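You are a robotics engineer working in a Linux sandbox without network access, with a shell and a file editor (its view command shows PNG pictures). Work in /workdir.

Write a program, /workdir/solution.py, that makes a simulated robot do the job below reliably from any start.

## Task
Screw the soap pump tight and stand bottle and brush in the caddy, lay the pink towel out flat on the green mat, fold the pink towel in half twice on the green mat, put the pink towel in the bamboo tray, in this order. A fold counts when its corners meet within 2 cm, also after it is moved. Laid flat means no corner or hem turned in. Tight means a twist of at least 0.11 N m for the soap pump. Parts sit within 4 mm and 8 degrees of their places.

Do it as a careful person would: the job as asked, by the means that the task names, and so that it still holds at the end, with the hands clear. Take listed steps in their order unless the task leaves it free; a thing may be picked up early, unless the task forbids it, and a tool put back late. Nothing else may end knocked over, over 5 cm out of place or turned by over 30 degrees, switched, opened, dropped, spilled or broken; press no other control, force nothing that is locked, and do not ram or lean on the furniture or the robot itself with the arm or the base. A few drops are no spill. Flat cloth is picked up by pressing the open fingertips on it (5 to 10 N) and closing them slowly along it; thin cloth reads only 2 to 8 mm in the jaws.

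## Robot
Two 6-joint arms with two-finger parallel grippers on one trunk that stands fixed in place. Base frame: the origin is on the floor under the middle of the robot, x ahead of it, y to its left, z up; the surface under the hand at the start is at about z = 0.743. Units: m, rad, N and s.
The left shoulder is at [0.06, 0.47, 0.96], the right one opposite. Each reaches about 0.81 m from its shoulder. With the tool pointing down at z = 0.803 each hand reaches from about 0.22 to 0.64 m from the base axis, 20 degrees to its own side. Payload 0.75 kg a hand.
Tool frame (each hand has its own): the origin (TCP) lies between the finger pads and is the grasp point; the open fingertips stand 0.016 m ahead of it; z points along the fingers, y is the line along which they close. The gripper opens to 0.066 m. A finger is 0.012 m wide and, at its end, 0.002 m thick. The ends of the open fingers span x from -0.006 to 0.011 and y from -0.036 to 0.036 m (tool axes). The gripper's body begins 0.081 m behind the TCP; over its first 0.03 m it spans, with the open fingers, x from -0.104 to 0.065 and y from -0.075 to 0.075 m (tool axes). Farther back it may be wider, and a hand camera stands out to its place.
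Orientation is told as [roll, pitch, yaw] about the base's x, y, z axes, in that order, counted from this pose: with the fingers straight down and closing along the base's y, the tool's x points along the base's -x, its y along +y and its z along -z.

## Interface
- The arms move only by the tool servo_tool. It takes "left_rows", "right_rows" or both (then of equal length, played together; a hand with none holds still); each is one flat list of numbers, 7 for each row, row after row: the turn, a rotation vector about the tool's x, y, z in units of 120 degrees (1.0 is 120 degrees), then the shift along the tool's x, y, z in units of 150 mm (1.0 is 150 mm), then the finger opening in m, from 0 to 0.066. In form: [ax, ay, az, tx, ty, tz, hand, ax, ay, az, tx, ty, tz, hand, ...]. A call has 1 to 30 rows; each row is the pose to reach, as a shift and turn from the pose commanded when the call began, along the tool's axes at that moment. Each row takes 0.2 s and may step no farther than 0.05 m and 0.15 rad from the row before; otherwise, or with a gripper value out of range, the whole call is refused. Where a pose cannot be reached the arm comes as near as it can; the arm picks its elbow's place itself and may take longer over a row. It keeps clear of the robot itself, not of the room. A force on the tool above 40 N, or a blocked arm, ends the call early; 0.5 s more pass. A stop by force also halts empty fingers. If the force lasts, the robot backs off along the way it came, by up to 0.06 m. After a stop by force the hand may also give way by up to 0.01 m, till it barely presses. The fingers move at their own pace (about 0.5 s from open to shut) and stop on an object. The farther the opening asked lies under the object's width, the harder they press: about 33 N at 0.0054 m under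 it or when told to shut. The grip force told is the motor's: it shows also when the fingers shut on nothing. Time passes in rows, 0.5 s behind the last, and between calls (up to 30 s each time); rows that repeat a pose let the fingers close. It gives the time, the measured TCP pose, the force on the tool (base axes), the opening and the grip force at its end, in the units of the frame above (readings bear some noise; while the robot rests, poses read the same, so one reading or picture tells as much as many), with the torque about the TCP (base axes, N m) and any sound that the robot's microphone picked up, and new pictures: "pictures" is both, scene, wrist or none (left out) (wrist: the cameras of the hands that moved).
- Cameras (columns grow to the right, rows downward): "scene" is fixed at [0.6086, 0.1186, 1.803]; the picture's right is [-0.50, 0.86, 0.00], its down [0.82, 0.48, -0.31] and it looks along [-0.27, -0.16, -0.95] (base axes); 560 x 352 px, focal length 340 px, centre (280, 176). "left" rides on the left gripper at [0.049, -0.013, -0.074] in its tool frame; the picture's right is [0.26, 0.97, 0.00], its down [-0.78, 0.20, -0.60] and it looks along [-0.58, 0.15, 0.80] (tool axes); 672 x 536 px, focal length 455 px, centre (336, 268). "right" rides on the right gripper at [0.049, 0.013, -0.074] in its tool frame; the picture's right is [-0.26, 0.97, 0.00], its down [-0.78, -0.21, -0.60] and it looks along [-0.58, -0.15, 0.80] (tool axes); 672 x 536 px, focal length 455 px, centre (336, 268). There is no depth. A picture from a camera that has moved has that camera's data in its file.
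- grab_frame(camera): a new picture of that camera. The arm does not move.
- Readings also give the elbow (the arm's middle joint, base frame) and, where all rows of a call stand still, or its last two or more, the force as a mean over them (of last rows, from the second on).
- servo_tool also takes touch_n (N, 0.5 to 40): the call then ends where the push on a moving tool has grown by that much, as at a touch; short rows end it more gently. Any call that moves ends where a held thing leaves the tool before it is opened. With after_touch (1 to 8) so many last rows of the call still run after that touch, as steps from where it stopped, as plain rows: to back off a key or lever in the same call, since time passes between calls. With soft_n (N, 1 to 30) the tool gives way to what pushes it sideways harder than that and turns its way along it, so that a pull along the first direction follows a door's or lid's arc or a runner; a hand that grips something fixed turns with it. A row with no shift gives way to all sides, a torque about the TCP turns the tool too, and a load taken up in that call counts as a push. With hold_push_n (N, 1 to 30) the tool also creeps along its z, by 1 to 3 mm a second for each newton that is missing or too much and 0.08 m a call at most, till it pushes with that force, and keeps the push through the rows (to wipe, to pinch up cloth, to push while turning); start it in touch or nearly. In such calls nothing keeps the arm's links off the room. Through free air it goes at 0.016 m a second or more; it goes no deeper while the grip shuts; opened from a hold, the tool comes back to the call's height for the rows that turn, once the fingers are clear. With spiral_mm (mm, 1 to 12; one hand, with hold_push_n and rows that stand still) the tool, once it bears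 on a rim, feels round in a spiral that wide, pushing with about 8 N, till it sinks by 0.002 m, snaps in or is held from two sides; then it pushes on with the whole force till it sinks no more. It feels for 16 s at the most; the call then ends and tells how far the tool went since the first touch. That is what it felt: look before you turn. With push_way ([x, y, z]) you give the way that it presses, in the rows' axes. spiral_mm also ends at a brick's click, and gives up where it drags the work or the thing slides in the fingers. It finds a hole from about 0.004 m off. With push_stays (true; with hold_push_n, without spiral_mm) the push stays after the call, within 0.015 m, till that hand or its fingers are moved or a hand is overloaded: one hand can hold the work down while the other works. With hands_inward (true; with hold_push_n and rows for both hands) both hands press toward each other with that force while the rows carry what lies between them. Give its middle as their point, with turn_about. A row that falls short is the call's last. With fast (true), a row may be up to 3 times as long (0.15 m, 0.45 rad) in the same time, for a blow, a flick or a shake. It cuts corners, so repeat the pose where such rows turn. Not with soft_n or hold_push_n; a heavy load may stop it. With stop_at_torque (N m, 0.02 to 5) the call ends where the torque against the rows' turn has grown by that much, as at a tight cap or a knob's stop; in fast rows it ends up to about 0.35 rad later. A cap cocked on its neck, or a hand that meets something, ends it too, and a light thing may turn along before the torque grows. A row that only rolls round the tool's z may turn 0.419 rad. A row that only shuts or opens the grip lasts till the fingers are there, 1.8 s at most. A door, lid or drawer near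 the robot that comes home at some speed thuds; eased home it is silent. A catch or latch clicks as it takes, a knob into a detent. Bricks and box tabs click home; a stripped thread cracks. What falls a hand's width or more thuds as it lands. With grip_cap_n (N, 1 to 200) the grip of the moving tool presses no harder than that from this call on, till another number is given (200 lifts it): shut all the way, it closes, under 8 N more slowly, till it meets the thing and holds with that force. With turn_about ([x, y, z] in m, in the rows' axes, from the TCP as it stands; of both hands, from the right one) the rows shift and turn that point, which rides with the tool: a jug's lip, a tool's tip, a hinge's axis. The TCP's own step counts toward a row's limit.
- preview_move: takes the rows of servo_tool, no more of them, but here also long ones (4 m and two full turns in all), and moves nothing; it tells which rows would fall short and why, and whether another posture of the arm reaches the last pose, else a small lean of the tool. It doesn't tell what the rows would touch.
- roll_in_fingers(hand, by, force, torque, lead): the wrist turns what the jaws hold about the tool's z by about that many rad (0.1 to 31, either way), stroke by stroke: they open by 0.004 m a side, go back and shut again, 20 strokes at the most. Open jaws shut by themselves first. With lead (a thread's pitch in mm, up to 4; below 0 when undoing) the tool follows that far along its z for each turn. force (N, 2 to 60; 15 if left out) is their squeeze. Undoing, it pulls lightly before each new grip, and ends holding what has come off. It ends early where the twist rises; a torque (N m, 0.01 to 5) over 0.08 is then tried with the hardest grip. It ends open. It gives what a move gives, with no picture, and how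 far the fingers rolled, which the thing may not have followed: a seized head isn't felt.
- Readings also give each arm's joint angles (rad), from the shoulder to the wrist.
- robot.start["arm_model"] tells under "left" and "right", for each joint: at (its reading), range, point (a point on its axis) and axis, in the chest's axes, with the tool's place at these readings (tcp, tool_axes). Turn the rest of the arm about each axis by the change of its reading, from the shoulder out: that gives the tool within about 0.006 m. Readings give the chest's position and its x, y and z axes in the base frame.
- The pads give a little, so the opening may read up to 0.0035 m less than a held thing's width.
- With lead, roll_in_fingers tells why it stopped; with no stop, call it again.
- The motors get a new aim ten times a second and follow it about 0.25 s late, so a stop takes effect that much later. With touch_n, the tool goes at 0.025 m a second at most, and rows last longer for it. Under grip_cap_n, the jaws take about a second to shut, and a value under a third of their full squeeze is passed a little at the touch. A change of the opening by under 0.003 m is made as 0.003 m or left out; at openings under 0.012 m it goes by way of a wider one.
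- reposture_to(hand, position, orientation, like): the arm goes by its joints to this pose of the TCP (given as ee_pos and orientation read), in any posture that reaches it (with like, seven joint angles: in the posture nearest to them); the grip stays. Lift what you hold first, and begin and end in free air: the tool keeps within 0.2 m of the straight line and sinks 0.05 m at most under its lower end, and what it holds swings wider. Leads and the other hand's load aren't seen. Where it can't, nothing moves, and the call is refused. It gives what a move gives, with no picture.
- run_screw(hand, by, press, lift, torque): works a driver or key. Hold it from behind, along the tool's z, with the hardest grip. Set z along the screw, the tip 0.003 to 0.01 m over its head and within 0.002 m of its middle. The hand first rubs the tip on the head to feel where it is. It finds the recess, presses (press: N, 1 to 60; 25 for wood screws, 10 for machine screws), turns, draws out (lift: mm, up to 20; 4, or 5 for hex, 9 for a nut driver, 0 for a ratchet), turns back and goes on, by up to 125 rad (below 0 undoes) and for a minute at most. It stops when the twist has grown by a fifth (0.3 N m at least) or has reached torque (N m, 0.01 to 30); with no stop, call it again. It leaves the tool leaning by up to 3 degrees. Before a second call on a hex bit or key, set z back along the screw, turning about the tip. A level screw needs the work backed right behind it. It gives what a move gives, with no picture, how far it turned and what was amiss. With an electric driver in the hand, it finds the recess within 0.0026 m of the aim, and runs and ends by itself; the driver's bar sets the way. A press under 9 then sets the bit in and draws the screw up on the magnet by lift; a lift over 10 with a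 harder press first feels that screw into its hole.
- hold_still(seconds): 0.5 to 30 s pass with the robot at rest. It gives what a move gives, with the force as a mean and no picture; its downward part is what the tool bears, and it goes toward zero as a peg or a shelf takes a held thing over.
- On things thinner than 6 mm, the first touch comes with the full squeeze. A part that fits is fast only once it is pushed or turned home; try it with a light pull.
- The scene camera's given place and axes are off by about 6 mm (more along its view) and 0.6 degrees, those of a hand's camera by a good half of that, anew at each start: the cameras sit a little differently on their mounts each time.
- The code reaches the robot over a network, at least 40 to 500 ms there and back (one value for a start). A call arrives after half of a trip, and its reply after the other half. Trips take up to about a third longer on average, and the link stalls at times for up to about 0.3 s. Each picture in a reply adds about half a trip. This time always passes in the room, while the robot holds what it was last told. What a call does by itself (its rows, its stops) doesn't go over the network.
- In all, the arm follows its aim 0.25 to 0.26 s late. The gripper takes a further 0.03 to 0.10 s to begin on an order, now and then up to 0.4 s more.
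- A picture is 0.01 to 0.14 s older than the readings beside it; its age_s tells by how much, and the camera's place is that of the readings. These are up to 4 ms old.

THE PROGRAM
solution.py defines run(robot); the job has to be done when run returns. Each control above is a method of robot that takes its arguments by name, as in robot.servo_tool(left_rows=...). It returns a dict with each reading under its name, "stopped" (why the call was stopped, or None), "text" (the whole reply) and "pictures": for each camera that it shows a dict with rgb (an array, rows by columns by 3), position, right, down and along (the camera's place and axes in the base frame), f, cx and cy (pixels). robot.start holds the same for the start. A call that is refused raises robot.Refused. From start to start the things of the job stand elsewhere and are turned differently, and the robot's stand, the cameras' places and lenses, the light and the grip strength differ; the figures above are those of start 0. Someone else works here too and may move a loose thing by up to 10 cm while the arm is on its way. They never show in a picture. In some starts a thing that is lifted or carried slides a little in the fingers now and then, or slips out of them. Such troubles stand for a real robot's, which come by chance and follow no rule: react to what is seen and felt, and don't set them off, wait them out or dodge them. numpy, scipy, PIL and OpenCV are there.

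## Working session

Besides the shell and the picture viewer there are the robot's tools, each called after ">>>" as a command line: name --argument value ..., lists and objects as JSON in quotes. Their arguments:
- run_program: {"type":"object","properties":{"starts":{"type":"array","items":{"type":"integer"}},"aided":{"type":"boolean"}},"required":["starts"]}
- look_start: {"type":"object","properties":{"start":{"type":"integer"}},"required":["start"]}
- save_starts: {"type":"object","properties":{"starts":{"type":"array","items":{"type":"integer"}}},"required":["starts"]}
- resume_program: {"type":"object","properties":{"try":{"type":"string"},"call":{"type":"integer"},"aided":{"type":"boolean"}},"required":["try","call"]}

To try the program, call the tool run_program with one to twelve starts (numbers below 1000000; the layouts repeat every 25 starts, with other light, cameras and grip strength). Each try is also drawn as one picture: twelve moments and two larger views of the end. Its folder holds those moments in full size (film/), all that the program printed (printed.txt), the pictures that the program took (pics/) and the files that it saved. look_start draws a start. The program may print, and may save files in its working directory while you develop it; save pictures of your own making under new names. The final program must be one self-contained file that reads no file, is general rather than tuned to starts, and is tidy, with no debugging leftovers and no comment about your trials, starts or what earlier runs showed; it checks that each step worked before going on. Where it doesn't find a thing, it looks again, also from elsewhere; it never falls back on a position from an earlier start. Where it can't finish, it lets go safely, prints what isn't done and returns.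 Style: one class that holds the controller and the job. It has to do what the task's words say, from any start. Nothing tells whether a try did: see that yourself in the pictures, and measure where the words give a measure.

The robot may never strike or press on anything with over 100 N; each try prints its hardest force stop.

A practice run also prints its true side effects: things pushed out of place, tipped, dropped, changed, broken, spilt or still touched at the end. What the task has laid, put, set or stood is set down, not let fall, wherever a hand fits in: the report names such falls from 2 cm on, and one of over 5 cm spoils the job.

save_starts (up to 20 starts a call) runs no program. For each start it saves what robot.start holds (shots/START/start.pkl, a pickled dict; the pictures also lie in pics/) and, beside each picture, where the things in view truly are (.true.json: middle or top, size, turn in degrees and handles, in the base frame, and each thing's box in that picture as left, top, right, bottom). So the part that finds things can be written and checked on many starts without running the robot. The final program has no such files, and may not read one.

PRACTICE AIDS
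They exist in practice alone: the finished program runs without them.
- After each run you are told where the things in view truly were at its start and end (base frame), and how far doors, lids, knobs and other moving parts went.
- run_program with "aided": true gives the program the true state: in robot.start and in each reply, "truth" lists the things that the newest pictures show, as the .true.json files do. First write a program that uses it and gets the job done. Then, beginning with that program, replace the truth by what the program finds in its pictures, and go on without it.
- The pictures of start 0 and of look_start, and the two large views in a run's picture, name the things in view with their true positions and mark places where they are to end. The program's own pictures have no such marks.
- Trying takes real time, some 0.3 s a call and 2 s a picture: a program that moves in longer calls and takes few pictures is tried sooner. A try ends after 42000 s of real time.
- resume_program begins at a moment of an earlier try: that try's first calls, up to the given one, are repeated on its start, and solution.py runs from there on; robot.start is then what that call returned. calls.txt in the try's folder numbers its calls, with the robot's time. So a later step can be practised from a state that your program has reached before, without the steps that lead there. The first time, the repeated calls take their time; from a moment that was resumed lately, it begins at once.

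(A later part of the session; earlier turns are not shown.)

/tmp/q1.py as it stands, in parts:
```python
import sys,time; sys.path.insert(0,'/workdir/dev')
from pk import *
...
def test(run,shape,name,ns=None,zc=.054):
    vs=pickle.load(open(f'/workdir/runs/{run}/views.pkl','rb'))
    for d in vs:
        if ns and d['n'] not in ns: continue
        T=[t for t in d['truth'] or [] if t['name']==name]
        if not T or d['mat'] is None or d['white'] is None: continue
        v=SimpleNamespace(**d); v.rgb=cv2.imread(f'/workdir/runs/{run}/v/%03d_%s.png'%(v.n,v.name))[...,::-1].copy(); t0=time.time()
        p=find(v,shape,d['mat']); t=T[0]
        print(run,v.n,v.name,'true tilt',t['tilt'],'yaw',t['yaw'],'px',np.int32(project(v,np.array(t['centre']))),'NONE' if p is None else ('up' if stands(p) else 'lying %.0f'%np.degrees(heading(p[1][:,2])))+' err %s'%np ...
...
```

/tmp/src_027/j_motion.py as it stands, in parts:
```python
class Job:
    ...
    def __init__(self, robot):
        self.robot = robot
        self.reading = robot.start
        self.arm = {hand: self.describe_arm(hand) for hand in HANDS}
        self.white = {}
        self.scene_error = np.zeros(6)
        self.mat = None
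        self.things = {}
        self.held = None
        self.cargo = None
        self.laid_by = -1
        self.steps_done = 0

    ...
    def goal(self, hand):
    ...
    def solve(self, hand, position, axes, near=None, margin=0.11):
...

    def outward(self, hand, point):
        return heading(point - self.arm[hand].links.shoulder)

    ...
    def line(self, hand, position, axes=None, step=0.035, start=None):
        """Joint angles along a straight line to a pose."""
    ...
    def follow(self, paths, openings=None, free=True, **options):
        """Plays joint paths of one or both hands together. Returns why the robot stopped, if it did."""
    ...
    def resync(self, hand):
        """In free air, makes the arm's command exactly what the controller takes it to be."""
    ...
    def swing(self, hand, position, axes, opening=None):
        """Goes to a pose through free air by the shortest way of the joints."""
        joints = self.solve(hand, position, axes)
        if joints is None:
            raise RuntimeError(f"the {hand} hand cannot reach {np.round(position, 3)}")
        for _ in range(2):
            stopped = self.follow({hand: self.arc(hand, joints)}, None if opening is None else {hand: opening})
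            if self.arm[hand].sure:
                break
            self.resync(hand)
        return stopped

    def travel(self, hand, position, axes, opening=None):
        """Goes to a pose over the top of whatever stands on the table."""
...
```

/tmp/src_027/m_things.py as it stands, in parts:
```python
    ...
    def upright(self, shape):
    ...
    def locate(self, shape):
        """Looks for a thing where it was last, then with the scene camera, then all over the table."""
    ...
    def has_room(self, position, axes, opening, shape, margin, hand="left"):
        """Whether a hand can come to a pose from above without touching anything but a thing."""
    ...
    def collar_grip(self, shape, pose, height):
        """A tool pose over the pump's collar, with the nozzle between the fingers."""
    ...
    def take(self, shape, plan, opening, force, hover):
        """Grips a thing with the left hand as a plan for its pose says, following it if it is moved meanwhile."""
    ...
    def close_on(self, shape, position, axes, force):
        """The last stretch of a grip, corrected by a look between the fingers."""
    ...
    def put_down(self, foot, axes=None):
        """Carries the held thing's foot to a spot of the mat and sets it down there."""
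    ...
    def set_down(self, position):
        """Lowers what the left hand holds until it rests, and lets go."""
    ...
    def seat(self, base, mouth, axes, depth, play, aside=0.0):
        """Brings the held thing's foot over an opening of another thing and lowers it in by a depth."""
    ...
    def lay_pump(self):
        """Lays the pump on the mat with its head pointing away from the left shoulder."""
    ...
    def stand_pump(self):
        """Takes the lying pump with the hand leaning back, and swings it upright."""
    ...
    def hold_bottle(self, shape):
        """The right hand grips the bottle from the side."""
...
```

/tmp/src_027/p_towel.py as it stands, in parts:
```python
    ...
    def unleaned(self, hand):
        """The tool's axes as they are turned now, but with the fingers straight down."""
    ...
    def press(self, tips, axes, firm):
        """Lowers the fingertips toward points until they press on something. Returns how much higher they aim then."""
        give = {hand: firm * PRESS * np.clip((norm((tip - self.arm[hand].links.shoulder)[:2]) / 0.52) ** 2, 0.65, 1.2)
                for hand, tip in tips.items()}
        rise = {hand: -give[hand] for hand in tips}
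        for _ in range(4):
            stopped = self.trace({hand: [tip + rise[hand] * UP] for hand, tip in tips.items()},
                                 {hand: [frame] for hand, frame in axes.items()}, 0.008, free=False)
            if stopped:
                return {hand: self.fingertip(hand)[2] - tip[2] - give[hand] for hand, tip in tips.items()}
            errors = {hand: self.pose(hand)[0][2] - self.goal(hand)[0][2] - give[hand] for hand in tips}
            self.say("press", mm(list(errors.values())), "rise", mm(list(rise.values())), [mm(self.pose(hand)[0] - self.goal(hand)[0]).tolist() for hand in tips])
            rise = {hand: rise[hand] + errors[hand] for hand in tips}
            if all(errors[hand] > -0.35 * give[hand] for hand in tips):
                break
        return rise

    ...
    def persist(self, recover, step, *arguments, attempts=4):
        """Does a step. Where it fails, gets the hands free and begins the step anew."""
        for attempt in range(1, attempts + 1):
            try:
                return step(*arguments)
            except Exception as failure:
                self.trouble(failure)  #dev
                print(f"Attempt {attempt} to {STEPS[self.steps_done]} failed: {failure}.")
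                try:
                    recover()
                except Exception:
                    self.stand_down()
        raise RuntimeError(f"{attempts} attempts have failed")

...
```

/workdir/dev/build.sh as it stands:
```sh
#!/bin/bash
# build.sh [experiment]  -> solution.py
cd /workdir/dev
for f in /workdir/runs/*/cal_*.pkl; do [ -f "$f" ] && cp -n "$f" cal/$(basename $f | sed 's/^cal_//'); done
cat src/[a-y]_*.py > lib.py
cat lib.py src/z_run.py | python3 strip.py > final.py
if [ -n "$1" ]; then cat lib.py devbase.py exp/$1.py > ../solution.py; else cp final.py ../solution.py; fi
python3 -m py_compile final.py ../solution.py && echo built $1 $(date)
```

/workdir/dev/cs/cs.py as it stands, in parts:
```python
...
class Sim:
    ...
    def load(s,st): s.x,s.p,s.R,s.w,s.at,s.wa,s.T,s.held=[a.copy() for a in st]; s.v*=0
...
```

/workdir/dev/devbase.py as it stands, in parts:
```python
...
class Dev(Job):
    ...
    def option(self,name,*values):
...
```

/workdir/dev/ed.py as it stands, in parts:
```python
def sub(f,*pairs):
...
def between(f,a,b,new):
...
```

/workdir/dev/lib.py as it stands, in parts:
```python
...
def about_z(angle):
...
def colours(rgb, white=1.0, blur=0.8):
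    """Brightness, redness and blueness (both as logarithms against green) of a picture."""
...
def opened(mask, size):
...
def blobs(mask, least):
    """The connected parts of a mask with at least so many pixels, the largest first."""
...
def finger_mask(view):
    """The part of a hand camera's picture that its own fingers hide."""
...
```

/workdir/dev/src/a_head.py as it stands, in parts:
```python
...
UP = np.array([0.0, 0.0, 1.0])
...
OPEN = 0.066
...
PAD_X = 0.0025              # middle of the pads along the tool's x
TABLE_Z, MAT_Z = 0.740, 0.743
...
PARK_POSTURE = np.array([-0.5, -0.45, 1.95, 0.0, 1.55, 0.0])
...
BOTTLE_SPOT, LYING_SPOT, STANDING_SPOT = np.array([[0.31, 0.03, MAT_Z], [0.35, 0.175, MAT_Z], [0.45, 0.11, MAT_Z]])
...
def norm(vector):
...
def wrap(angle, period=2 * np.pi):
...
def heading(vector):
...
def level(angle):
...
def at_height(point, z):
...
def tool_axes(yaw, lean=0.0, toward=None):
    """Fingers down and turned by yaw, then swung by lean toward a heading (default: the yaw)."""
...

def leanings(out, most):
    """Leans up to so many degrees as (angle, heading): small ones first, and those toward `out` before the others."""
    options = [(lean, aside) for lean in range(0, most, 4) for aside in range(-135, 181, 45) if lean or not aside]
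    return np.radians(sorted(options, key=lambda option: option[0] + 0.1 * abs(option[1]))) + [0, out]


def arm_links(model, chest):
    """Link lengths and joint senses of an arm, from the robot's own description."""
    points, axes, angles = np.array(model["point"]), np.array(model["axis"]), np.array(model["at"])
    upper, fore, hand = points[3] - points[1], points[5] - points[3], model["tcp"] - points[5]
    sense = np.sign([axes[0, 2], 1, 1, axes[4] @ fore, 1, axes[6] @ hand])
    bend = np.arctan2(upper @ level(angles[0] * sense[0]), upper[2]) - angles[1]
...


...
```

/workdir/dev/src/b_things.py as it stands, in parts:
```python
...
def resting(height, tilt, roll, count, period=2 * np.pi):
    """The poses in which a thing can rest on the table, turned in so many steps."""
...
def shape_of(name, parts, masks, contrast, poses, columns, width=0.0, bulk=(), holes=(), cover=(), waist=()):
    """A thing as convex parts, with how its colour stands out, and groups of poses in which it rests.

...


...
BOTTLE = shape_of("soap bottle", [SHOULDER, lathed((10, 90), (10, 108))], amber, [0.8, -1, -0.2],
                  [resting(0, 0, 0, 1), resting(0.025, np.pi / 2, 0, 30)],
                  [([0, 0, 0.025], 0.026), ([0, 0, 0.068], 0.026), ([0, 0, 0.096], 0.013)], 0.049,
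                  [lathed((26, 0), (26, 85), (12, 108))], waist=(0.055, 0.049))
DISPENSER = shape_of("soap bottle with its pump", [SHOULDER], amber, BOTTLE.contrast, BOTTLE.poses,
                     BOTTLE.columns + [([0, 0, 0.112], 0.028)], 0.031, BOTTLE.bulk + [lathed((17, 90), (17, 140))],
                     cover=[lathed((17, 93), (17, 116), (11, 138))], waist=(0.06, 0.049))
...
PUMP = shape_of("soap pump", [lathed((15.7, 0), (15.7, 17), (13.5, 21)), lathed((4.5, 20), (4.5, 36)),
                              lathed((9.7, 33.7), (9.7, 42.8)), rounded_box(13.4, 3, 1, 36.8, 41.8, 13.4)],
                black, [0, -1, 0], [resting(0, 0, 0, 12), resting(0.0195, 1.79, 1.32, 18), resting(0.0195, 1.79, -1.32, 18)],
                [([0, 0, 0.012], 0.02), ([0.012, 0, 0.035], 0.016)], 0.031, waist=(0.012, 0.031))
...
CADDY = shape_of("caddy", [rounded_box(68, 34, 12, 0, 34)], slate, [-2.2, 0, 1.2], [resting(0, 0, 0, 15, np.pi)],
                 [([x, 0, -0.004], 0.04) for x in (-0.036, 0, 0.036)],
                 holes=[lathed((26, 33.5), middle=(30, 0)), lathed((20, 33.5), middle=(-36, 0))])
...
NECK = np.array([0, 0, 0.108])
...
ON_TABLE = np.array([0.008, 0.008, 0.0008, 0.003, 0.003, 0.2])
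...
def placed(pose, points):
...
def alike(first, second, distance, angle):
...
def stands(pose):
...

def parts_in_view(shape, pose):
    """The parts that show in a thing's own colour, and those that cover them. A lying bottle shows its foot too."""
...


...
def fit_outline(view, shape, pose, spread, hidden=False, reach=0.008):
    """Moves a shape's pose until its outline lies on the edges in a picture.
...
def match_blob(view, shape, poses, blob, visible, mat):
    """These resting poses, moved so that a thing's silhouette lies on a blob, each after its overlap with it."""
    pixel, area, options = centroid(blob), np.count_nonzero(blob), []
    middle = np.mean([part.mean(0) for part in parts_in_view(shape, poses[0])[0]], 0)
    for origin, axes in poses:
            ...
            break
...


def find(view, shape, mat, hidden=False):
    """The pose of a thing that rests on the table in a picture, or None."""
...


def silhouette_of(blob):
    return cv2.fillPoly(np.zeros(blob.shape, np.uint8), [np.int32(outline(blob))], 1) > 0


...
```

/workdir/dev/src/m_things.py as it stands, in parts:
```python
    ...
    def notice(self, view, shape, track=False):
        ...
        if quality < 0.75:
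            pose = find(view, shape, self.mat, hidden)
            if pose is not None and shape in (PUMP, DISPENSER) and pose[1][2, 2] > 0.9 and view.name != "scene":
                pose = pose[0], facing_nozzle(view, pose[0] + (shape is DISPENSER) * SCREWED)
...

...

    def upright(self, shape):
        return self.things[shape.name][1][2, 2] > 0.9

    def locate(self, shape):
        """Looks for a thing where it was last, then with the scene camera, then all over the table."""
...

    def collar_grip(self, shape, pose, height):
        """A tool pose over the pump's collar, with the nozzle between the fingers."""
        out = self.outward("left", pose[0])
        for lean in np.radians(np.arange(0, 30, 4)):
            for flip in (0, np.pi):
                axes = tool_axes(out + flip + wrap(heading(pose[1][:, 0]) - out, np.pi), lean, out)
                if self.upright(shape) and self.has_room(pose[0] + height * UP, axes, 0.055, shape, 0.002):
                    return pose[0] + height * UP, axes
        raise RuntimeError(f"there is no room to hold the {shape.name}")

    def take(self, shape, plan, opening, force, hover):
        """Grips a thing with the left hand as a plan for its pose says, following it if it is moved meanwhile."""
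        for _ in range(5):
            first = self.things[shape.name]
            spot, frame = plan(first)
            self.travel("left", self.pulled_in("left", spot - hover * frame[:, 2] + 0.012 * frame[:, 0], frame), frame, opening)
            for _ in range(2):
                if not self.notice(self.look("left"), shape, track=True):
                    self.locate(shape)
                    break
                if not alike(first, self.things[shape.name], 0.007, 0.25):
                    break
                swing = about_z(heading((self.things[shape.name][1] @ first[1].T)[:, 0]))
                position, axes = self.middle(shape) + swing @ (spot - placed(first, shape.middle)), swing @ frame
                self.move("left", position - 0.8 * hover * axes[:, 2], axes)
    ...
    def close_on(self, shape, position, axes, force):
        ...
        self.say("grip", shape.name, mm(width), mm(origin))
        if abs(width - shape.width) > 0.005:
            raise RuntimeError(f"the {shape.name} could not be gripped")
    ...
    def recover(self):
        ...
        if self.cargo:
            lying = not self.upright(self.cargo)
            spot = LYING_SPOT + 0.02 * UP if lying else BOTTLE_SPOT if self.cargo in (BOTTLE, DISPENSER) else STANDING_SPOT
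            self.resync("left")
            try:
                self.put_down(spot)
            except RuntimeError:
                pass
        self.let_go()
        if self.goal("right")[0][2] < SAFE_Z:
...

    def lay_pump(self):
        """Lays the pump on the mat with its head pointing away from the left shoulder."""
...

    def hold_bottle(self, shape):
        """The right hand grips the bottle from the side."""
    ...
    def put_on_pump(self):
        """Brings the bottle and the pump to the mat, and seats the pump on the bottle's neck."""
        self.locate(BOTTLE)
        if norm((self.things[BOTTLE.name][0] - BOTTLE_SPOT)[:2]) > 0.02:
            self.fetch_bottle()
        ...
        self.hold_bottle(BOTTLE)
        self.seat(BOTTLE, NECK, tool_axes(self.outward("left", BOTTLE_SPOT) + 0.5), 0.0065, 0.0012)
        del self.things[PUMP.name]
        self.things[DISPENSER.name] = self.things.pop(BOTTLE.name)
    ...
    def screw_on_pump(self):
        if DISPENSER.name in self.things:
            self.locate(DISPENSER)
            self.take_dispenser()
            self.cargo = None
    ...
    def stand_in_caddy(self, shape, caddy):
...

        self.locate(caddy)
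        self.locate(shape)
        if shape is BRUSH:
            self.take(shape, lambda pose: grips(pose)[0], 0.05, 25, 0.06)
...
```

```bash
cd /workdir/dev; cat > /tmp/e1.py <<'EOF'
import sys; sys.path.insert(0,'/workdir/dev')
from ed import *
f='/workdir/dev/src/b_things.py'
sub(f,("[resting(0, 0, 0, 12), resting(0.0195, 1.79, 1.32, 18), resting(0.0195, 1.79, -1.32, 18)]","[resting(0, 0, 0, 12) + resting(0.0195, 1.79, 1.32, 18) + resting(0.0195, 1.79, -1.32, 18)]"),
("middle = np.mean([part.mean(0) for part in parts_in_view(shape, poses[0])[0]], 0)","middle = np.vstack(parts_in_view(shape, poses[0])[0]).mean(0)"),
("and groups of poses in which it rests.","and the poses in which it rests (and may fall)."))
between(f,"def find(","def silhouette_of",'''def best_matches(matches, least):
    """The four matches that overlap most, among those that differ from each other."""
    chosen = []
    for overlap, pose in sorted(matches, key=lambda match: -match[0]):
        if overlap > least and len(chosen) < 4 and not any(alike(pose, other, 0.004, 0.4) for _, other in chosen):
            chosen.append((overlap, pose))
    return chosen


def find(view, shape, mat, hidden=False, fallen=False):
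    """The pose of a thing that rests on the table in a picture, or None. The label parts a fallen bottle's colour."""
    visible, options = ~(finger_mask(view) | hidden), []
    bright, red, blue = colours(view.rgb, view.white, 0.7)
    for poses in shape.poses[:1 + fallen]:
        parted, matches = shape.masks is amber and not stands(poses[0]), []
        for mask in shape.masks(bright, red, blue):
            found = map(silhouette_of, blobs(opened(mask & visible, 3 if view.name == "scene" else 5), 25)[:12])
            found = [blob for blob in found if shape.masks is not amber or np.median(red[blob]) > 0.3]
            joined = (np.any(pieces, 0) for count in (2, 3) for pieces in combinations(found[:4], count))
            for blob in joined if parted else found:
                matches += match_blob(view, shape, poses, blob, visible, mat)
        options += best_matches(matches, 0.45 if parted else 0.55)
    if shape is CADDY:
        options += [(overlap, (pose[0], pose[1] @ about_z(np.pi))) for overlap, pose in options]
    fits = [(overlap, *fit_outline(view, shape, pose, ON_TABLE, hidden)) for overlap, pose in options]
    _, pose, quality = max(fits, key=lambda fit: fit[0] + 2 * fit[2], default=(0, None, 0))
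    find.fits = fits  #dev
    return pose if quality > 0.6 else None


''')
EOF
python3 /tmp/e1.py; ./build.sh all1; sed -i "s/p=find(v,shape,d\['mat'\])/p=find(v,shape,d['mat'],False,True)/" /tmp/q1.py; python3 /tmp/q1.py
```

```text
built all1 Fri Jan 1 05:51:52 UTC 2027
027_start219 11 scene true tilt 0 yaw 103.0 px [407 229] up err [ 5. -7.  0.] ['U0.58/0.81'] 0.1s
027_start219 12 left true tilt 0 yaw 103.0 px [346 244] up err [ 1. -2. -0.] ['U0.93/0.85'] 0.0s
027_start219 13 left true tilt 0 yaw 103.0 px [328 132] up err [ 1. -3.  0.] ['U0.94/0.93'] 0.0s
027_start219 14 left true tilt 0 yaw 103.0 px [342 116] up err [ 0. -3.  1.] ['U0.94/0.91'] 0.0s
027_start219 15 left true tilt 0 yaw 103.0 px [342 245] up err [ 1. -2. -1.] ['U0.94/0.88'] 0.1s
027_start219 16 scene true tilt 90 yaw -174.0 px [368 219] NONE [] 0.1s
027_start219 17 left true tilt 90 yaw -174.0 px [387 267] lying -85 err [ 2. -3. -0.] ['U0.69/0.31', 'L0.55/0.30', 'L0.52/0.76', 'L0.50/0.80', 'L0.49/0.33'] 0.4s
027_start219 18 scene true tilt 90 yaw -174.0 px [368 219] up err [ 14. -42.  29.] ['U0.64/0.65', 'L0.52/0.62', 'L0.50/0.66', 'L0.49/0.57', 'L0.47/0.38'] 0.4s
027_start219 19 left true tilt 90 yaw -174.0 px [386 208] lying -85 err [ 1. -2. -0.] ['L0.65/0.85', 'L0.58/0.81', 'L0.55/0.38', 'L0.54/0.28'] 0.5s
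027_start219 20 left true tilt 90 yaw -174.0 px [160 578] NONE [] 0.0s
027_start219 21 left true tilt 90 yaw -174.0 px [136 320] NONE ['U0.71/0.46', 'L0.54/0.40', 'L0.52/0.37', 'L0.49/0.36', 'L0.45/0.39'] 0.2s
027_start219 22 left true tilt 90 yaw -174.0 px [110  40] NONE ['U0.67/0.52'] 0.1s
027_start219 23 left true tilt 90 yaw -174.0 px [367  33] lying -84 err [-0. -3.  0.] ['L0.73/0.94', 'L0.70/0.35', 'L0.67/0.42', 'L0.65/0.26'] 0.4s
027_start219 24 left true tilt 90 yaw -174.0 px [410 305] NONE ['L0.55/0.36', 'L0.53/0.38', 'L0.46/0.29'] 0.2s
027_start219 25 left true tilt 90 yaw -174.0 px [549 476] NONE [] 0.0s
027_start219 26 left true tilt 90 yaw -174.0 px [865 226] NONE [] 0.0s
027_start219 27 left true tilt 90 yaw -174.0 px [727 118] NONE [] 0.0s
027_start219 28 scene true tilt 90 yaw -174.0 px [368 219] lying 85 err [ 7.  4. -0.] ['U0.66/0.61', 'U0.58/0.60', 'L0.50/0.72', 'L0.48/0.63', 'L0.46/0.55'] 0.3s
027_start219 29 left true tilt 90 yaw -174.0 px [390 205] lying -85 err [ 1. -3. -0.] ['L0.64/0.81', 'L0.58/0.79', 'L0.54/0.36', 'L0.54/0.27'] 0.4s
021_start4 48 left true tilt 0 yaw -64.0 px [ 28 366] NONE [] 0.0s
021_start4 49 left true tilt 0 yaw -64.0 px [ 77 303] NONE [] 0.0s
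021_start4 50 left true tilt 0 yaw -64.0 px [124 487] up err [  7. -11.   0.] ['U0.95/1.00', 'U0.82/1.00', 'L0.81/0.72', 'L0.77/0.27', 'L0.75/0.33', 'L0.74/0.39'] 0.2s
021_start4 51 left true tilt 0 yaw -64.0 px [347 254] up err [  5. -11.   0.] ['U0.94/0.99', 'L0.87/0.65', 'L0.83/0.56', 'L0.83/0.58', 'L0.82/0.52'] 0.2s
021_start4 52 left true tilt 0 yaw -64.0 px [353 117] up err [ 4. -9.  1.] ['U0.97/0.98', 'L0.76/0.35', 'L0.74/0.36', 'L0.73/0.39', 'L0.73/0.29'] 0.2s
021_start4 53 left true tilt 0 yaw -64.0 px [363  47] up err [  6. -10.   0.] ['U0.93/0.93', 'L0.82/0.46', 'L0.79/0.38', 'L0.78/0.32', 'L0.78/0.44'] 0.2s
021_start4 54 left true tilt 0 yaw -64.0 px [378 115] up err [ 4. -9.  2.] ['U0.91/0.94', 'L0.66/0.29', 'L0.66/0.32', 'L0.63/0.30', 'L0.63/0.27'] 0.2s
021_start4 55 left true tilt 90 yaw 80.0 px [180 329] lying -11 err [ 6. -9. -0.] ['U0.60/0.28', 'L0.67/0.39', 'L0.66/0.76', 'L0.64/0.33', 'L0.63/0.36'] 0.1s
021_start4 56 left true tilt 90 yaw 80.0 px [127 272] NONE [] 0.0s
021_start4 57 scene true tilt 90 yaw 80.0 px [250 257] lying -1 err [ 1. -7. -0.] ['U0.65/0.80', 'L0.73/1.00', 'L0.71/0.94', 'L0.70/1.00', 'L0.69/0.86'] 0.1s
021_start4 58 left true tilt 90 yaw 80.0 px [357 239] lying -11 err [  5. -10.  -0.] ['U0.66/0.48', 'U0.62/0.39', 'L0.68/0.76', 'L0.66/0.76', 'L0.64/0.45', 'L0.63/0.28'] 0.2s
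021_start4 59 left true tilt 90 yaw 80.0 px [231 571] NONE [] 0.0s
021_start4 60 left true tilt 90 yaw 80.0 px [214 305] lying -11 err [ 8. -8. -0.] ['U0.61/0.27', 'L0.66/0.34', 'L0.66/0.75', 'L0.65/0.36', 'L0.63/0.74'] 0.1s
021_start4 61 left true tilt 90 yaw 80.0 px [192  48] lying -11 err [ 5. -9. -0.] ['U0.60/0.22', 'L0.82/0.74', 'L0.75/0.76', 'L0.71/0.37', 'L0.70/0.24'] 0.2s
021_start4 62 left true tilt 90 yaw 80.0 px [453   0] NONE ['U0.73/0.37', 'L0.78/0.31', 'L0.78/0.56', 'L0.77/0.33', 'L0.75/0.54'] 0.2s
021_start4 63 left true tilt 90 yaw 80.0 px [483 275] NONE [] 0.0s
021_start4 64 left true tilt 90 yaw 80.0 px [594 439] NONE [] 0.0s
021_start4 65 left true tilt 90 yaw 80.0 px [951 149] NONE [] 0.0s
021_start4 66 left true tilt 90 yaw 80.0 px [824  45] NONE [] 0.0s
021_start4 67 left true tilt 90 yaw 80.0 px [180 322] lying -11 err [ 5. -7. -0.] ['U0.62/0.26', 'L0.70/0.46', 'L0.68/0.74', 'L0.65/0.34', 'L0.65/0.73'] 0.1s
```

```bash
cd /workdir; grep -v "^\[.*\]   true" runs/027_start214/log.txt | cut -c1-200 | head -60; grep -n "LYING_SPOT, " /tmp/src_027/a_head.py; python3 -c "
import pickle;s=pickle.load(open('/workdir/shots/0/start.pkl','rb'));print(s['arm_model']['left']['range'])"
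```

```text
[  0.0] STACK (0.0, 10)
[ 29.8]   see caddy [339.2, 375.9, 740.0] tilt 0 err [-0.8, 2.9, -0.0] q 0.00 
[ 29.8]   see soap bottle [707.7, 301.4, 740.0] tilt 0 err [-0.3, 2.4, -0.0] q 0.00 
[ 29.8]   see brush [278.2, 482.0, 740.0] tilt 0 err [-0.8, 4.0, -0.0] q 0.00 
[ 29.8]   see soap pump [467.5, 432.4, 759.5] tilt 103 err [0.1, 4.1, 0.5] q 0.00 
[ 34.3]   see soap bottle [706.2, 302.9, 740.0] tilt 0 err [-1.8, 3.9, -0.0] q 0.00 
[ 37.4]   see soap bottle [707.7, 302.7, 740.0] tilt 0 err [-0.3, 3.7, -0.0] q 0.86 
[ 38.4]   see soap bottle [707.1, 302.4, 740.0] tilt 0 err [-0.9, 3.4, -0.0] q 0.93 
[ 41.2]   see soap bottle [706.2, 302.8, 740.8] tilt 0 err [-1.8, 3.7, 0.8] q 0.95 
[ 45.0] grip soap bottle 48.0 [31.   0.8 52. ]
[ 60.4]   see soap pump [467.8, 429.8, 759.5] tilt 103 err [-0.5, 1.4, 0.4] q 0.00 
[ 65.4]   see soap pump [466.8, 431.2, 759.5] tilt 103 err [-1.2, 2.9, 0.4] q 0.99 
[ 66.4]   see soap pump [466.4, 430.9, 759.5] tilt 103 err [-1.5, 2.5, 0.4] q 0.98 
[ 69.0]   see soap pump [466.2, 431.1, 759.0] tilt 103 err [-1.7, 2.8, -0.0] q 0.92 
[ 74.8] grip soap pump 30.8 [12.7 -0.6  4.9]
[ 87.9]   see soap pump [329.4, 194.2, 762.5] tilt 103 err [-0.4, 1.0, 0.5] q 0.00 
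[ 92.9]   see soap pump [328.7, 194.9, 762.4] tilt 103 err [-1.1, 1.7, 0.4] q 0.81 
[ 97.4] grip soap pump 30.8 [12.3 -0.1 13.9]
[111.1]   see soap pump [446.8, 112.2, 743.0] tilt 0 err [-0.5, 1.1, 0.5] q 0.00 
[115.9]   see soap pump NONE
[120.4]   see soap pump [407.2, 30.0, 743.0] tilt 0 err [-0.1, 0.9, 0.5] q 0.00 
[120.4] RETRY RuntimeError('there is no room to hold the soap pump') ['screw_on_pump', 'put_on_pump', 'take', '<lambda>', 'collar_grip']
[120.4] TOWEL [[637, -324, 743], [690, -237, 743], [624, -107, 744], [676, -242, 811]] 0.18 0.822 tips [[382, 176, 952], [272, -587, 1066]] [66.0, 66.0]
[124.1]   see soap bottle [311.2, 27.1, 743.0] tilt 0 err [0.2, 0.1, 0.0] q 0.00 
[125.7]   see soap pump [406.2, 30.3, 743.0] tilt 0 err [-1.1, 1.2, 0.5] q 0.00 
[125.7] RETRY RuntimeError('there is no room to hold the soap pump') ['screw_on_pump', 'put_on_pump', 'take', '<lambda>', 'collar_grip']
[125.7] TOWEL [[637, -324, 743], [690, -237, 743], [624, -107, 744], [676, -242, 811]] 0.18 0.822 tips [[350, 107, 951], [272, -587, 1066]] [66.0, 66.0]
[129.3]   see soap bottle [312.0, 26.6, 743.0] tilt 0 err [1.0, -0.4, 0.0] q 0.00 
[130.9]   see soap pump [406.0, 30.2, 743.0] tilt 0 err [-1.3, 1.1, 0.5] q 0.00 
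[130.9] RETRY RuntimeError('there is no room to hold the soap pump') ['screw_on_pump', 'put_on_pump', 'take', '<lambda>', 'collar_grip']
[130.9] TOWEL [[637, -324, 743], [690, -237, 743], [624, -107, 744], [676, -242, 811]] 0.18 0.822 tips [[350, 105, 952], [272, -587, 1065]] [66.0, 66.0]
[134.5]   see soap bottle [311.6, 27.5, 743.0] tilt 0 err [0.6, 0.5, 0.0] q 0.00 
[136.1]   see soap pump [406.3, 30.4, 743.0] tilt 0 err [-1.0, 1.3, 0.5] q 0.00 
[136.1] RETRY RuntimeError('there is no room to hold the soap pump') ['screw_on_pump', 'put_on_pump', 'take', '<lambda>', 'collar_grip']
[136.1] TOWEL [[637, -324, 743], [690, -237, 743], [624, -107, 744], [676, -242, 811]] 0.18 0.822 tips [[351, 105, 953], [272, -587, 1065]] [66.0, 66.0]
44:BOTTLE_SPOT, LYING_SPOT, STANDING_SPOT = np.array([[0.31, 0.03, MAT_Z], [0.33, 0.195, MAT_Z], [0.45, 0.11, MAT_Z]])
[[-3.05433, 3.05433], [-1.81514, 1.22173], [0.0, 0.0], [0.03491, 3.10669], [-3.05433, 3.05433], [-1.8326, 2.19911], [-3.05433, 3.05433]]
```

View /workdir/start0/pics/000_scene.png

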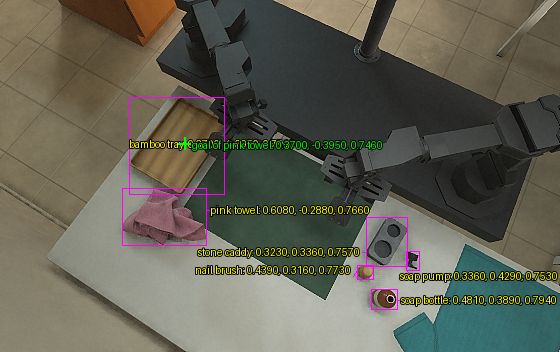

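```bash
cd /workdir; cat /tmp/n2.py; python3 /tmp/n2.py 027 2>&1 | tail -40
```

```text
import re,glob,ast,numpy as np
for r in sorted(glob.glob('/workdir/runs/0[12]*')):
    try: L=open(r+'/log.txt').read().split('\n')
    except: continue
    out=[]
    for i,l in enumerate(L):
        if 'settled' in l and i+1<len(L) and "pump'" in L[i+1] and 'ottle' in L[i+1]:
            g=re.findall(r"\('[^']*', (\[[^]]*\]), ([-\d.]+), (\d+)\)",L[i+1])
            p,b=[np.array(ast.literal_eval(x[0]),float) for x in g]; a=np.radians(float(g[0][1])-90)
            n=np.array([np.cos(a),np.sin(a)]); e=(p-b)[:2]-5.5*n
            s=[x for x in L[i:i+8] if 'sunk' in x]
            if int(g[0][2])<=2 and s: out.append('e(%.1f,%.1f) yaw %s z%d sunk %s'%(*e,g[0][1],p[2]-b[2],s[0].split('sunk')[1]))
    if out: print(r[-12:],' ; '.join(out))
/016_start36 e(-1.3,1.1) yaw -122.0 z83 sunk  2.0
s/017_start0 e(1.8,0.5) yaw 50.0 z76 sunk  [ 2.7  0.5 -2.1] ; e(0.0,0.8) yaw 46.0 z77 sunk  [1.7 0.3 3.1] ; e(1.0,1.8) yaw 46.0 z77 sunk  [1.7 0.2 2.8] ; e(3.0,-1.2) yaw 46.0 z78 sunk  [-1.6  1.4 -4.2]
s/017_start1 e(0.1,-1.6) yaw 118.0 z78 sunk  [-0.8  2.  -1.1] ; e(2.1,-0.6) yaw 118.0 z79 sunk  [-0.4 -0.1 -0.4]
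/017_start36 e(-2.2,0.2) yaw -120.0 z76 sunk  [ 1.3 -0.1  3.5] ; e(0.8,0.2) yaw -120.0 z79 sunk  [1.2 0.2 2.9] ; e(-0.1,0.4) yaw -118.0 z77 sunk  [ 1.1 -0.3  4.3]
s/017_start9 e(2.8,0.4) yaw 36.0 z79 sunk  [ 2.2 -0.   4.9]
s/020_start0 e(2.3,0.9) yaw 58.0 z76 sunk  [-1.1  1.2 -4.8] ; e(-0.9,-0.4) yaw 62.0 z77 sunk  [1.6 0.7 3.3]
s/020_start1 e(1.4,1.0) yaw 57.0 z76 sunk  [1.3 0.3 4.1]
s/020_start9 e(1.3,-0.1) yaw 58.0 z80 sunk  [-1.4  1.7 -3.2]
s/021_start4 e(2.3,-1.1) yaw 58.0 z79 sunk  [1.3 0.1 3.9]
s/021_start6 e(1.3,0.8) yaw 59.0 z76 sunk  [-1.6  4.9 -2.4]
/022_start12 e(2.7,-0.5) yaw 51.0 z76 sunk  [-1.2  2.3  0.7]
s/022_start3 e(1.7,0.4) yaw 52.0 z78 sunk  [ 1.2 -0.3  4.7]
027_start213 e(2.3,-0.1) yaw 58.0 z79 sunk  [-1.   1.4 -1.6] ; e(2.3,-0.1) yaw 58.0 z78 sunk  [-0.3  3.3 -3.6] ; e(3.3,0.8) yaw 59.0 z77 sunk  [-0.8  1.1 -2.3]
027_start215 e(1.4,-1.0) yaw 57.0 z78 sunk  [-1.   1.9  2. ]
027_start216 e(2.3,-1.1) yaw 58.0 z79 sunk  [-0.8  1.4  2.9]
027_start217 e(1.3,-0.2) yaw 59.0 z79 sunk  [-0.7  0.7 -2.7]
027_start218 e(0.3,-2.1) yaw 58.0 z81 sunk  [1.7 0.1 4.4]
027_start220 e(1.4,-1.0) yaw 57.0 z81 sunk  [-0.5  1.1 -3.5] ; e(1.4,-0.0) yaw 57.0 z77 sunk  [ 0.7  2.  -3.5]
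027_start221 e(1.3,-1.1) yaw 58.0 z81 sunk  [1.4 0.1 5. ]
027_start222 e(2.3,-1.1) yaw 58.0 z77 sunk  [ 0.5  1.9 -2.3] ; e(2.3,-1.1) yaw 58.0 z75 sunk  [-1.6  2.5 -2.7] ; e(0.3,-0.1) yaw 58.0 z79 sunk  [1.8 0.1 3.6]
027_start223 e(1.4,-1.0) yaw 57.0 z79 sunk  [-0.5  0.8 -2. ]
027_start224 e(2.3,-0.2) yaw 59.0 z78 sunk  [ 0.5  1.5 -3.4]
```

```bash
cd /workdir/dev; cat > /tmp/e2.py <<'EOF'
import sys; sys.path.insert(0,'/workdir/dev')
from ed import *
f='/workdir/dev/src/a_head.py'
between(f,"def leanings(","def arm_links",'''def leanings(yaw, out, most):
    """Tool axes that face along a heading or against it, each after its cost. They lean outward, or along the heading."""
    return [(lean + 3.9 * flip + 0.1 * k, tool_axes(yaw + flip * np.pi, np.radians(lean), toward))
            for lean in range(0, most, 4) for flip in (0, 1) for k, toward in enumerate((out, yaw, yaw + np.pi))]


''')
f='/workdir/dev/src/j_motion.py'
sub(f,("        self.cargo = None\n        self.laid_by","        self.cargo = None\n        self.retrying = False\n        self.laid_by"),
("        joints = self.solve(hand, position, axes)\n        if joints is None:\n            raise RuntimeError(f\"the {hand} hand cannot reach {np.round(position, 3)}\")\n        for _ in range(2):","        joints = self.posture(hand, position, axes)\n        for _ in range(2):"),
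("    def outward(self, hand, point):",'''    def posture(self, hand, position, axes):
        """The joint angles for a pose with the wrist bent the usual way."""
        joints = self.solve(hand, position, axes, PARK_POSTURE * [1, 1, 1, 1, 3, 1])
        if joints is None:
            raise RuntimeError(f"the {hand} hand cannot reach {np.round(position, 3)}")
        return joints

    def outward(self, hand, point):'''))
f='/workdir/dev/src/m_things.py'
sub(f,("pose = find(view, shape, self.mat, hidden)","pose = find(view, shape, self.mat, hidden, self.retrying)"),
("shape in (PUMP, DISPENSER) and pose[1][2, 2] > 0.9 and","shape in (PUMP, DISPENSER) and stands(pose) and"),
('''    def upright(self, shape):
        return self.things[shape.name][1][2, 2] > 0.9

''',''),
("        if abs(width - shape.width) > 0.005:","        if abs(width - (shape.width if stands(pose) else shape.waist[1])) > 0.005:"),
('''            lying = not self.upright(self.cargo)
            spot = LYING_SPOT + 0.02 * UP if lying else BOTTLE_SPOT if self.cargo in (BOTTLE, DISPENSER) else STANDING_SPOT
            self.resync("left")
            try:
                self.put_down(spot)
            except RuntimeError:
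                pass
''','''            upright = stands(self.things[self.cargo.name])
            self.resync("left")
            with suppress(RuntimeError):
                self.put_down(standing_spot(self.cargo) if upright else LYING_SPOT + lying_height(self.cargo) * UP)
'''),
('''        self.locate(BOTTLE)
        if norm''','''        self.set_upright(BOTTLE)
        if norm'''),
('''        for _ in range(4):
            self.locate(PUMP)
            pose = self.things[PUMP.name]
            if self.upright(PUMP):
                break
            aside = wrap(heading(pose[1][:, 2]) - self.outward("left", LYING_SPOT))
            if abs(aside) < 0.3 and norm((pose[0] - LYING_SPOT)[:2]) < 0.025:
                self.stand_pump()
            else:
                self.lay_pump()
''','''        self.set_upright(PUMP)
'''),
('''        self.seat(BOTTLE, NECK, tool_axes(self.outward("left", BOTTLE_SPOT) + 0.5), 0.0065, 0.0012)
''','''        yaw = self.outward("left", BOTTLE_SPOT) + 0.5
        self.seat(BOTTLE, NECK - 0.0019 * level(yaw) @ self.things[BOTTLE.name][1], tool_axes(yaw), 0.0065, 0.0012)
'''),
("            self.locate(DISPENSER)\n","            self.set_upright(DISPENSER)\n"),
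("        self.locate(caddy)\n        self.locate(shape)\n","        self.locate(caddy)\n        self.set_upright(shape)\n"),
)
between(f,"    def collar_grip(","    def take(",'''    def collar_grip(self, shape, pose, height):
        """A tool pose over the pump's collar, with the nozzle between the fingers."""
        out = self.outward("left", pose[0])
        for _, axes in leanings(out + wrap(heading(pose[1][:, 0]) - out, np.pi), out, 30):
            if stands(pose) and self.has_room(pose[0] + height * UP, axes, 0.055, shape, 0.002):
                return pose[0] + height * UP, axes
        raise RuntimeError(f"there is no room to hold the {shape.name}")

    def waist_grip(self, shape, pose):
        """A tool pose that holds a lying thing across its waist."""
        waist, along = placed(pose, shape.waist[0] * UP), heading(pose[1][:, 2])
        options = sorted(((cost + 1.5 * abs(off) + 20 * (axes[:, 0] @ level(along) > 0), axes)
                          for off in ((0, -15, 15, -30, 30, -75, 75) if shape is PUMP else (0, -12, 12))
                          for cost, axes in leanings(along + np.radians(off), self.outward("left", waist), 45)),
                         key=lambda option: option[0])
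        for margin in (0.008, 0.0):
            for _, axes in options:
                for rise in np.arange(0, 0.26 * shape.waist[1], 0.003):
                    position = waist + rise * UP - axes @ [PAD_X, 0, 0.007]
                    if not stands(pose) and self.has_room(position, axes, shape.waist[1] + 0.017, shape, margin):
                        return position, axes
        raise RuntimeError(f"there is no room to hold the {shape.name}")

''')
between(f,"    def lay_pump(","    def hold_bottle(",'''    def lay_outward(self, shape):
        """Moves a lying thing to the mat, with its top pointing away from the left shoulder as far as the wrist can turn it."""
        self.take(shape, lambda pose: self.waist_grip(shape, pose), shape.waist[1] + 0.017, 15 if shape is PUMP else 25, 0.07)
        facing = heading(-self.unleaned("left")[:, 0])
        spin = np.clip(wrap(facing - heading(self.things[shape.name][1][:, 2])), -2.5, 2.5)
        axes = about_z(self.outward("left", LYING_SPOT) + spin - facing) @ self.goal("left")[1]
        foot = LYING_SPOT - shape.waist[0] * axes @ self.held[1][:, 2]
        self.put_down(at_height(foot, MAT_Z + lying_height(shape)), axes)

    def stand_up(self, shape):
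        """Takes a lying thing with the hand leaning back, and swings it upright."""
        pose, spot = self.things[shape.name], standing_spot(shape)
        axes = tool_axes(heading(pose[1][:, 2]), np.radians(-38))
        position = placed(pose, shape.waist[0] * UP) - axes @ [PAD_X, 0, 0.008]
        self.travel("left", position - 1.3 * shape.waist[1] * axes[:, 2], axes, min(shape.waist[1] + 0.019, OPEN))
        self.close_on(shape, position, axes, 10 if shape is PUMP else 25)
        frame = tool_axes(self.outward("left", spot), np.radians(50))
        body = placed(self.held, np.vstack(shape.parts + shape.bulk))
        end = at_height(spot - frame @ self.held[0], MAT_Z - (body @ frame.T)[:, 2].min())
        path = self.line("left", position + 0.03 * UP)
        self.follow({"left": path + self.line("left", end + 0.025 * UP, frame, start=path[-1])})
        self.set_down(end)

    def set_upright(self, shape):
        """Finds a thing, and stands it on the mat if it lies."""
        for _ in range(5):
            self.locate(shape)
            pose = self.things[shape.name]
            if stands(pose):
                return
            aside = wrap(heading(pose[1][:, 2]) - self.outward("left", LYING_SPOT))
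            if abs(aside) < 0.3 and norm((placed(pose, shape.waist[0] * UP) - LYING_SPOT)[:2]) < 0.025:
                self.stand_up(shape)
            else:
                self.lay_outward(shape)
        raise RuntimeError(f"the {shape.name} does not come to stand")

''')
f='/workdir/dev/src/b_things.py'
sub(f,("def parts_in_view(",'''def standing_spot(shape):
    return BOTTLE_SPOT if shape.masks is amber else STANDING_SPOT


def lying_height(shape):
    return shape.poses[-1][-1][0][2]


def parts_in_view('''))
f='/workdir/dev/src/p_towel.py'
sub(f,("            try:\n                return step(*arguments)","            self.retrying = attempt > 1\n            try:\n                return step(*arguments)"))
EOF
python3 /tmp/e2.py; grep -n "upright(" src/*.py; ./build.sh all1; python3 /tmp/t2.py 99
```

```text
src/m_things.py:316:    def set_upright(self, shape):
src/m_things.py:355:        self.set_upright(BOTTLE)
src/m_things.py:358:        self.set_upright(PUMP)
src/m_things.py:402:            self.set_upright(DISPENSER)
src/m_things.py:422:        self.set_upright(shape)
built all1 Fri Jan 1 05:54:22 UTC 2027
0 ok t=232 cpu 0.4 ['ttle 0/0', 'pump 0/18', 'pump 38/0', 'pump 0/76', 'pump 0/10', 'rush 19/-131'] maxstep 3.44
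1 ok t=240 cpu 0.3 ['ttle 7/0', 'pump 0/165', 'pump 38/0', 'pump 0/76', 'pump 0/15', 'rush 7/-16'] maxstep 3.44
2 ok t=230 cpu 0.3 ['ttle 0/0', 'pump 0/-71', 'pump 38/0', 'pump 0/76', 'pump 0/21', 'rush 11/-84'] maxstep 3.44
3 ok t=240 cpu 0.4 ['ttle 4/0', 'pump 0/-126', 'pump 38/0', 'pump 0/76', 'pump 0/13', 'rush 15/-141'] maxstep 3.44
4 ok t=230 cpu 0.3 ['ttle 0/0', 'pump 0/-76', 'pump 38/0', 'pump 0/76', 'pump 0/26', 'rush 11/0'] maxstep 3.44
5 ok t=227 cpu 0.3 ['ttle 0/0', 'pump 0/37', 'pump 38/0', 'pump 0/76', 'pump 0/14', 'rush 7/0'] maxstep 3.44
6 ok t=242 cpu 0.4 ['ttle 0/0', 'pump 0/167', 'pump 38/0', 'pump 0/76', 'pump 0/16', 'rush 7/0'] maxstep 3.44
7 ok t=233 cpu 0.3 ['ttle 0/0', 'pump 0/-108', 'pump 38/0', 'pump 0/76', 'pump 0/12', 'rush 7/0'] maxstep 3.44
8 ok t=233 cpu 0.8 ['ttle 0/0', 'pump 11/49', 'pump 38/0', 'pump 0/76', 'pump 0/15', 'rush 7/-100'] maxstep 3.44
9 ok t=232 cpu 0.3 ['ttle 0/0', 'pump 0/93', 'pump 38/0', 'pump 0/76', 'pump 0/15', 'rush 7/0'] maxstep 3.44
10 ok t=229 cpu 0.7 ['ttle 7/0', 'pump 0/-49', 'pump 38/0', 'pump 0/76', 'pump 0/18', 'rush 7/0'] maxstep 3.44
11 ok t=231 cpu 0.3 ['ttle 0/0', 'pump 0/-105', 'pump 38/0', 'pump 0/76', 'pump 0/22', 'rush 7/0'] maxstep 3.44
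12 ok t=233 cpu 0.3 ['ttle 7/0', 'pump 0/47', 'pump 38/0', 'pump 0/76', 'pump 0/16', 'rush 7/0'] maxstep 3.44
13 ok t=234 cpu 0.3 ['ttle 0/0', 'pump 0/-152', 'pump 38/0', 'pump 0/76', 'pump 0/17', 'rush 7/0'] maxstep 3.44
14 ok t=232 cpu 0.3 ['ttle 27/0', 'pump 0/-93', 'pump 38/0', 'pump 0/76', 'pump 0/14', 'rush 7/-17'] maxstep 3.44
15 ok t=230 cpu 0.3 ['ttle 0/0', 'pump 0/28', 'pump 38/0', 'pump 0/76', 'pump 0/16', 'rush 7/-124'] maxstep 3.44
16 ok t=235 cpu 0.4 ['ttle 0/0', 'pump 0/-64', 'pump 38/0', 'pump 0/76', 'pump 0/21', 'rush 15/0'] maxstep 3.44
17 ok t=226 cpu 0.3 ['ttle 0/0', 'pump 0/7', 'pump 38/0', 'pump 0/76', 'pump 0/9', 'rush 7/17'] maxstep 3.44
18 ok t=231 cpu 0.4 ['ttle 24/0', 'pump 0/-91', 'pump 38/0', 'pump 0/76', 'pump 0/19', 'rush 11/-35'] maxstep 3.44
19 ok t=237 cpu 0.4 ['ttle 0/0', 'pump 11/53', 'pump 38/0', 'pump 0/76', 'pump 0/12', 'rush 11/-126'] maxstep 3.44
20 ok t=229 cpu 0.3 ['ttle 0/0', 'pump 0/-48', 'pump 38/0', 'pump 0/76', 'pump 0/13', 'rush 7/0'] maxstep 3.44
21 ok t=227 cpu 0.4 ['ttle 0/0', 'pump 0/-59', 'pump 38/0', 'pump 0/76', 'pump 0/11', 'rush 11/-53'] maxstep 3.44
22 ok t=230 cpu 0.3 ['ttle 0/0', 'pump 0/9', 'pump 38/0', 'pump 0/76', 'pump 0/15', 'rush 7/0'] maxstep 3.44
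23 ok t=242 cpu 0.8 ['ttle 0/0', 'pump 0/127', 'pump 38/0', 'pump 0/76', 'pump 0/16', 'rush 11/-126'] maxstep 3.44
24 ok t=236 cpu 0.3 ['ttle 0/0', 'pump 7/-169', 'pump 38/0', 'pump 0/76', 'pump 0/20', 'rush 7/0'] maxstep 3.44/workdir/dev/mock.py:26: RuntimeWarning: invalid value encountered in arccos
  P,R=s.goal(h); s.say(h,len(p)-1,'tip',mm(P+R@FINGERTIP),'lean %.0f'%np.degrees(np.arccos(-R[2,2])),'q',p[-1],'maxstep %.2f'%np.abs(np.diff(p,axis=0)).max())
```

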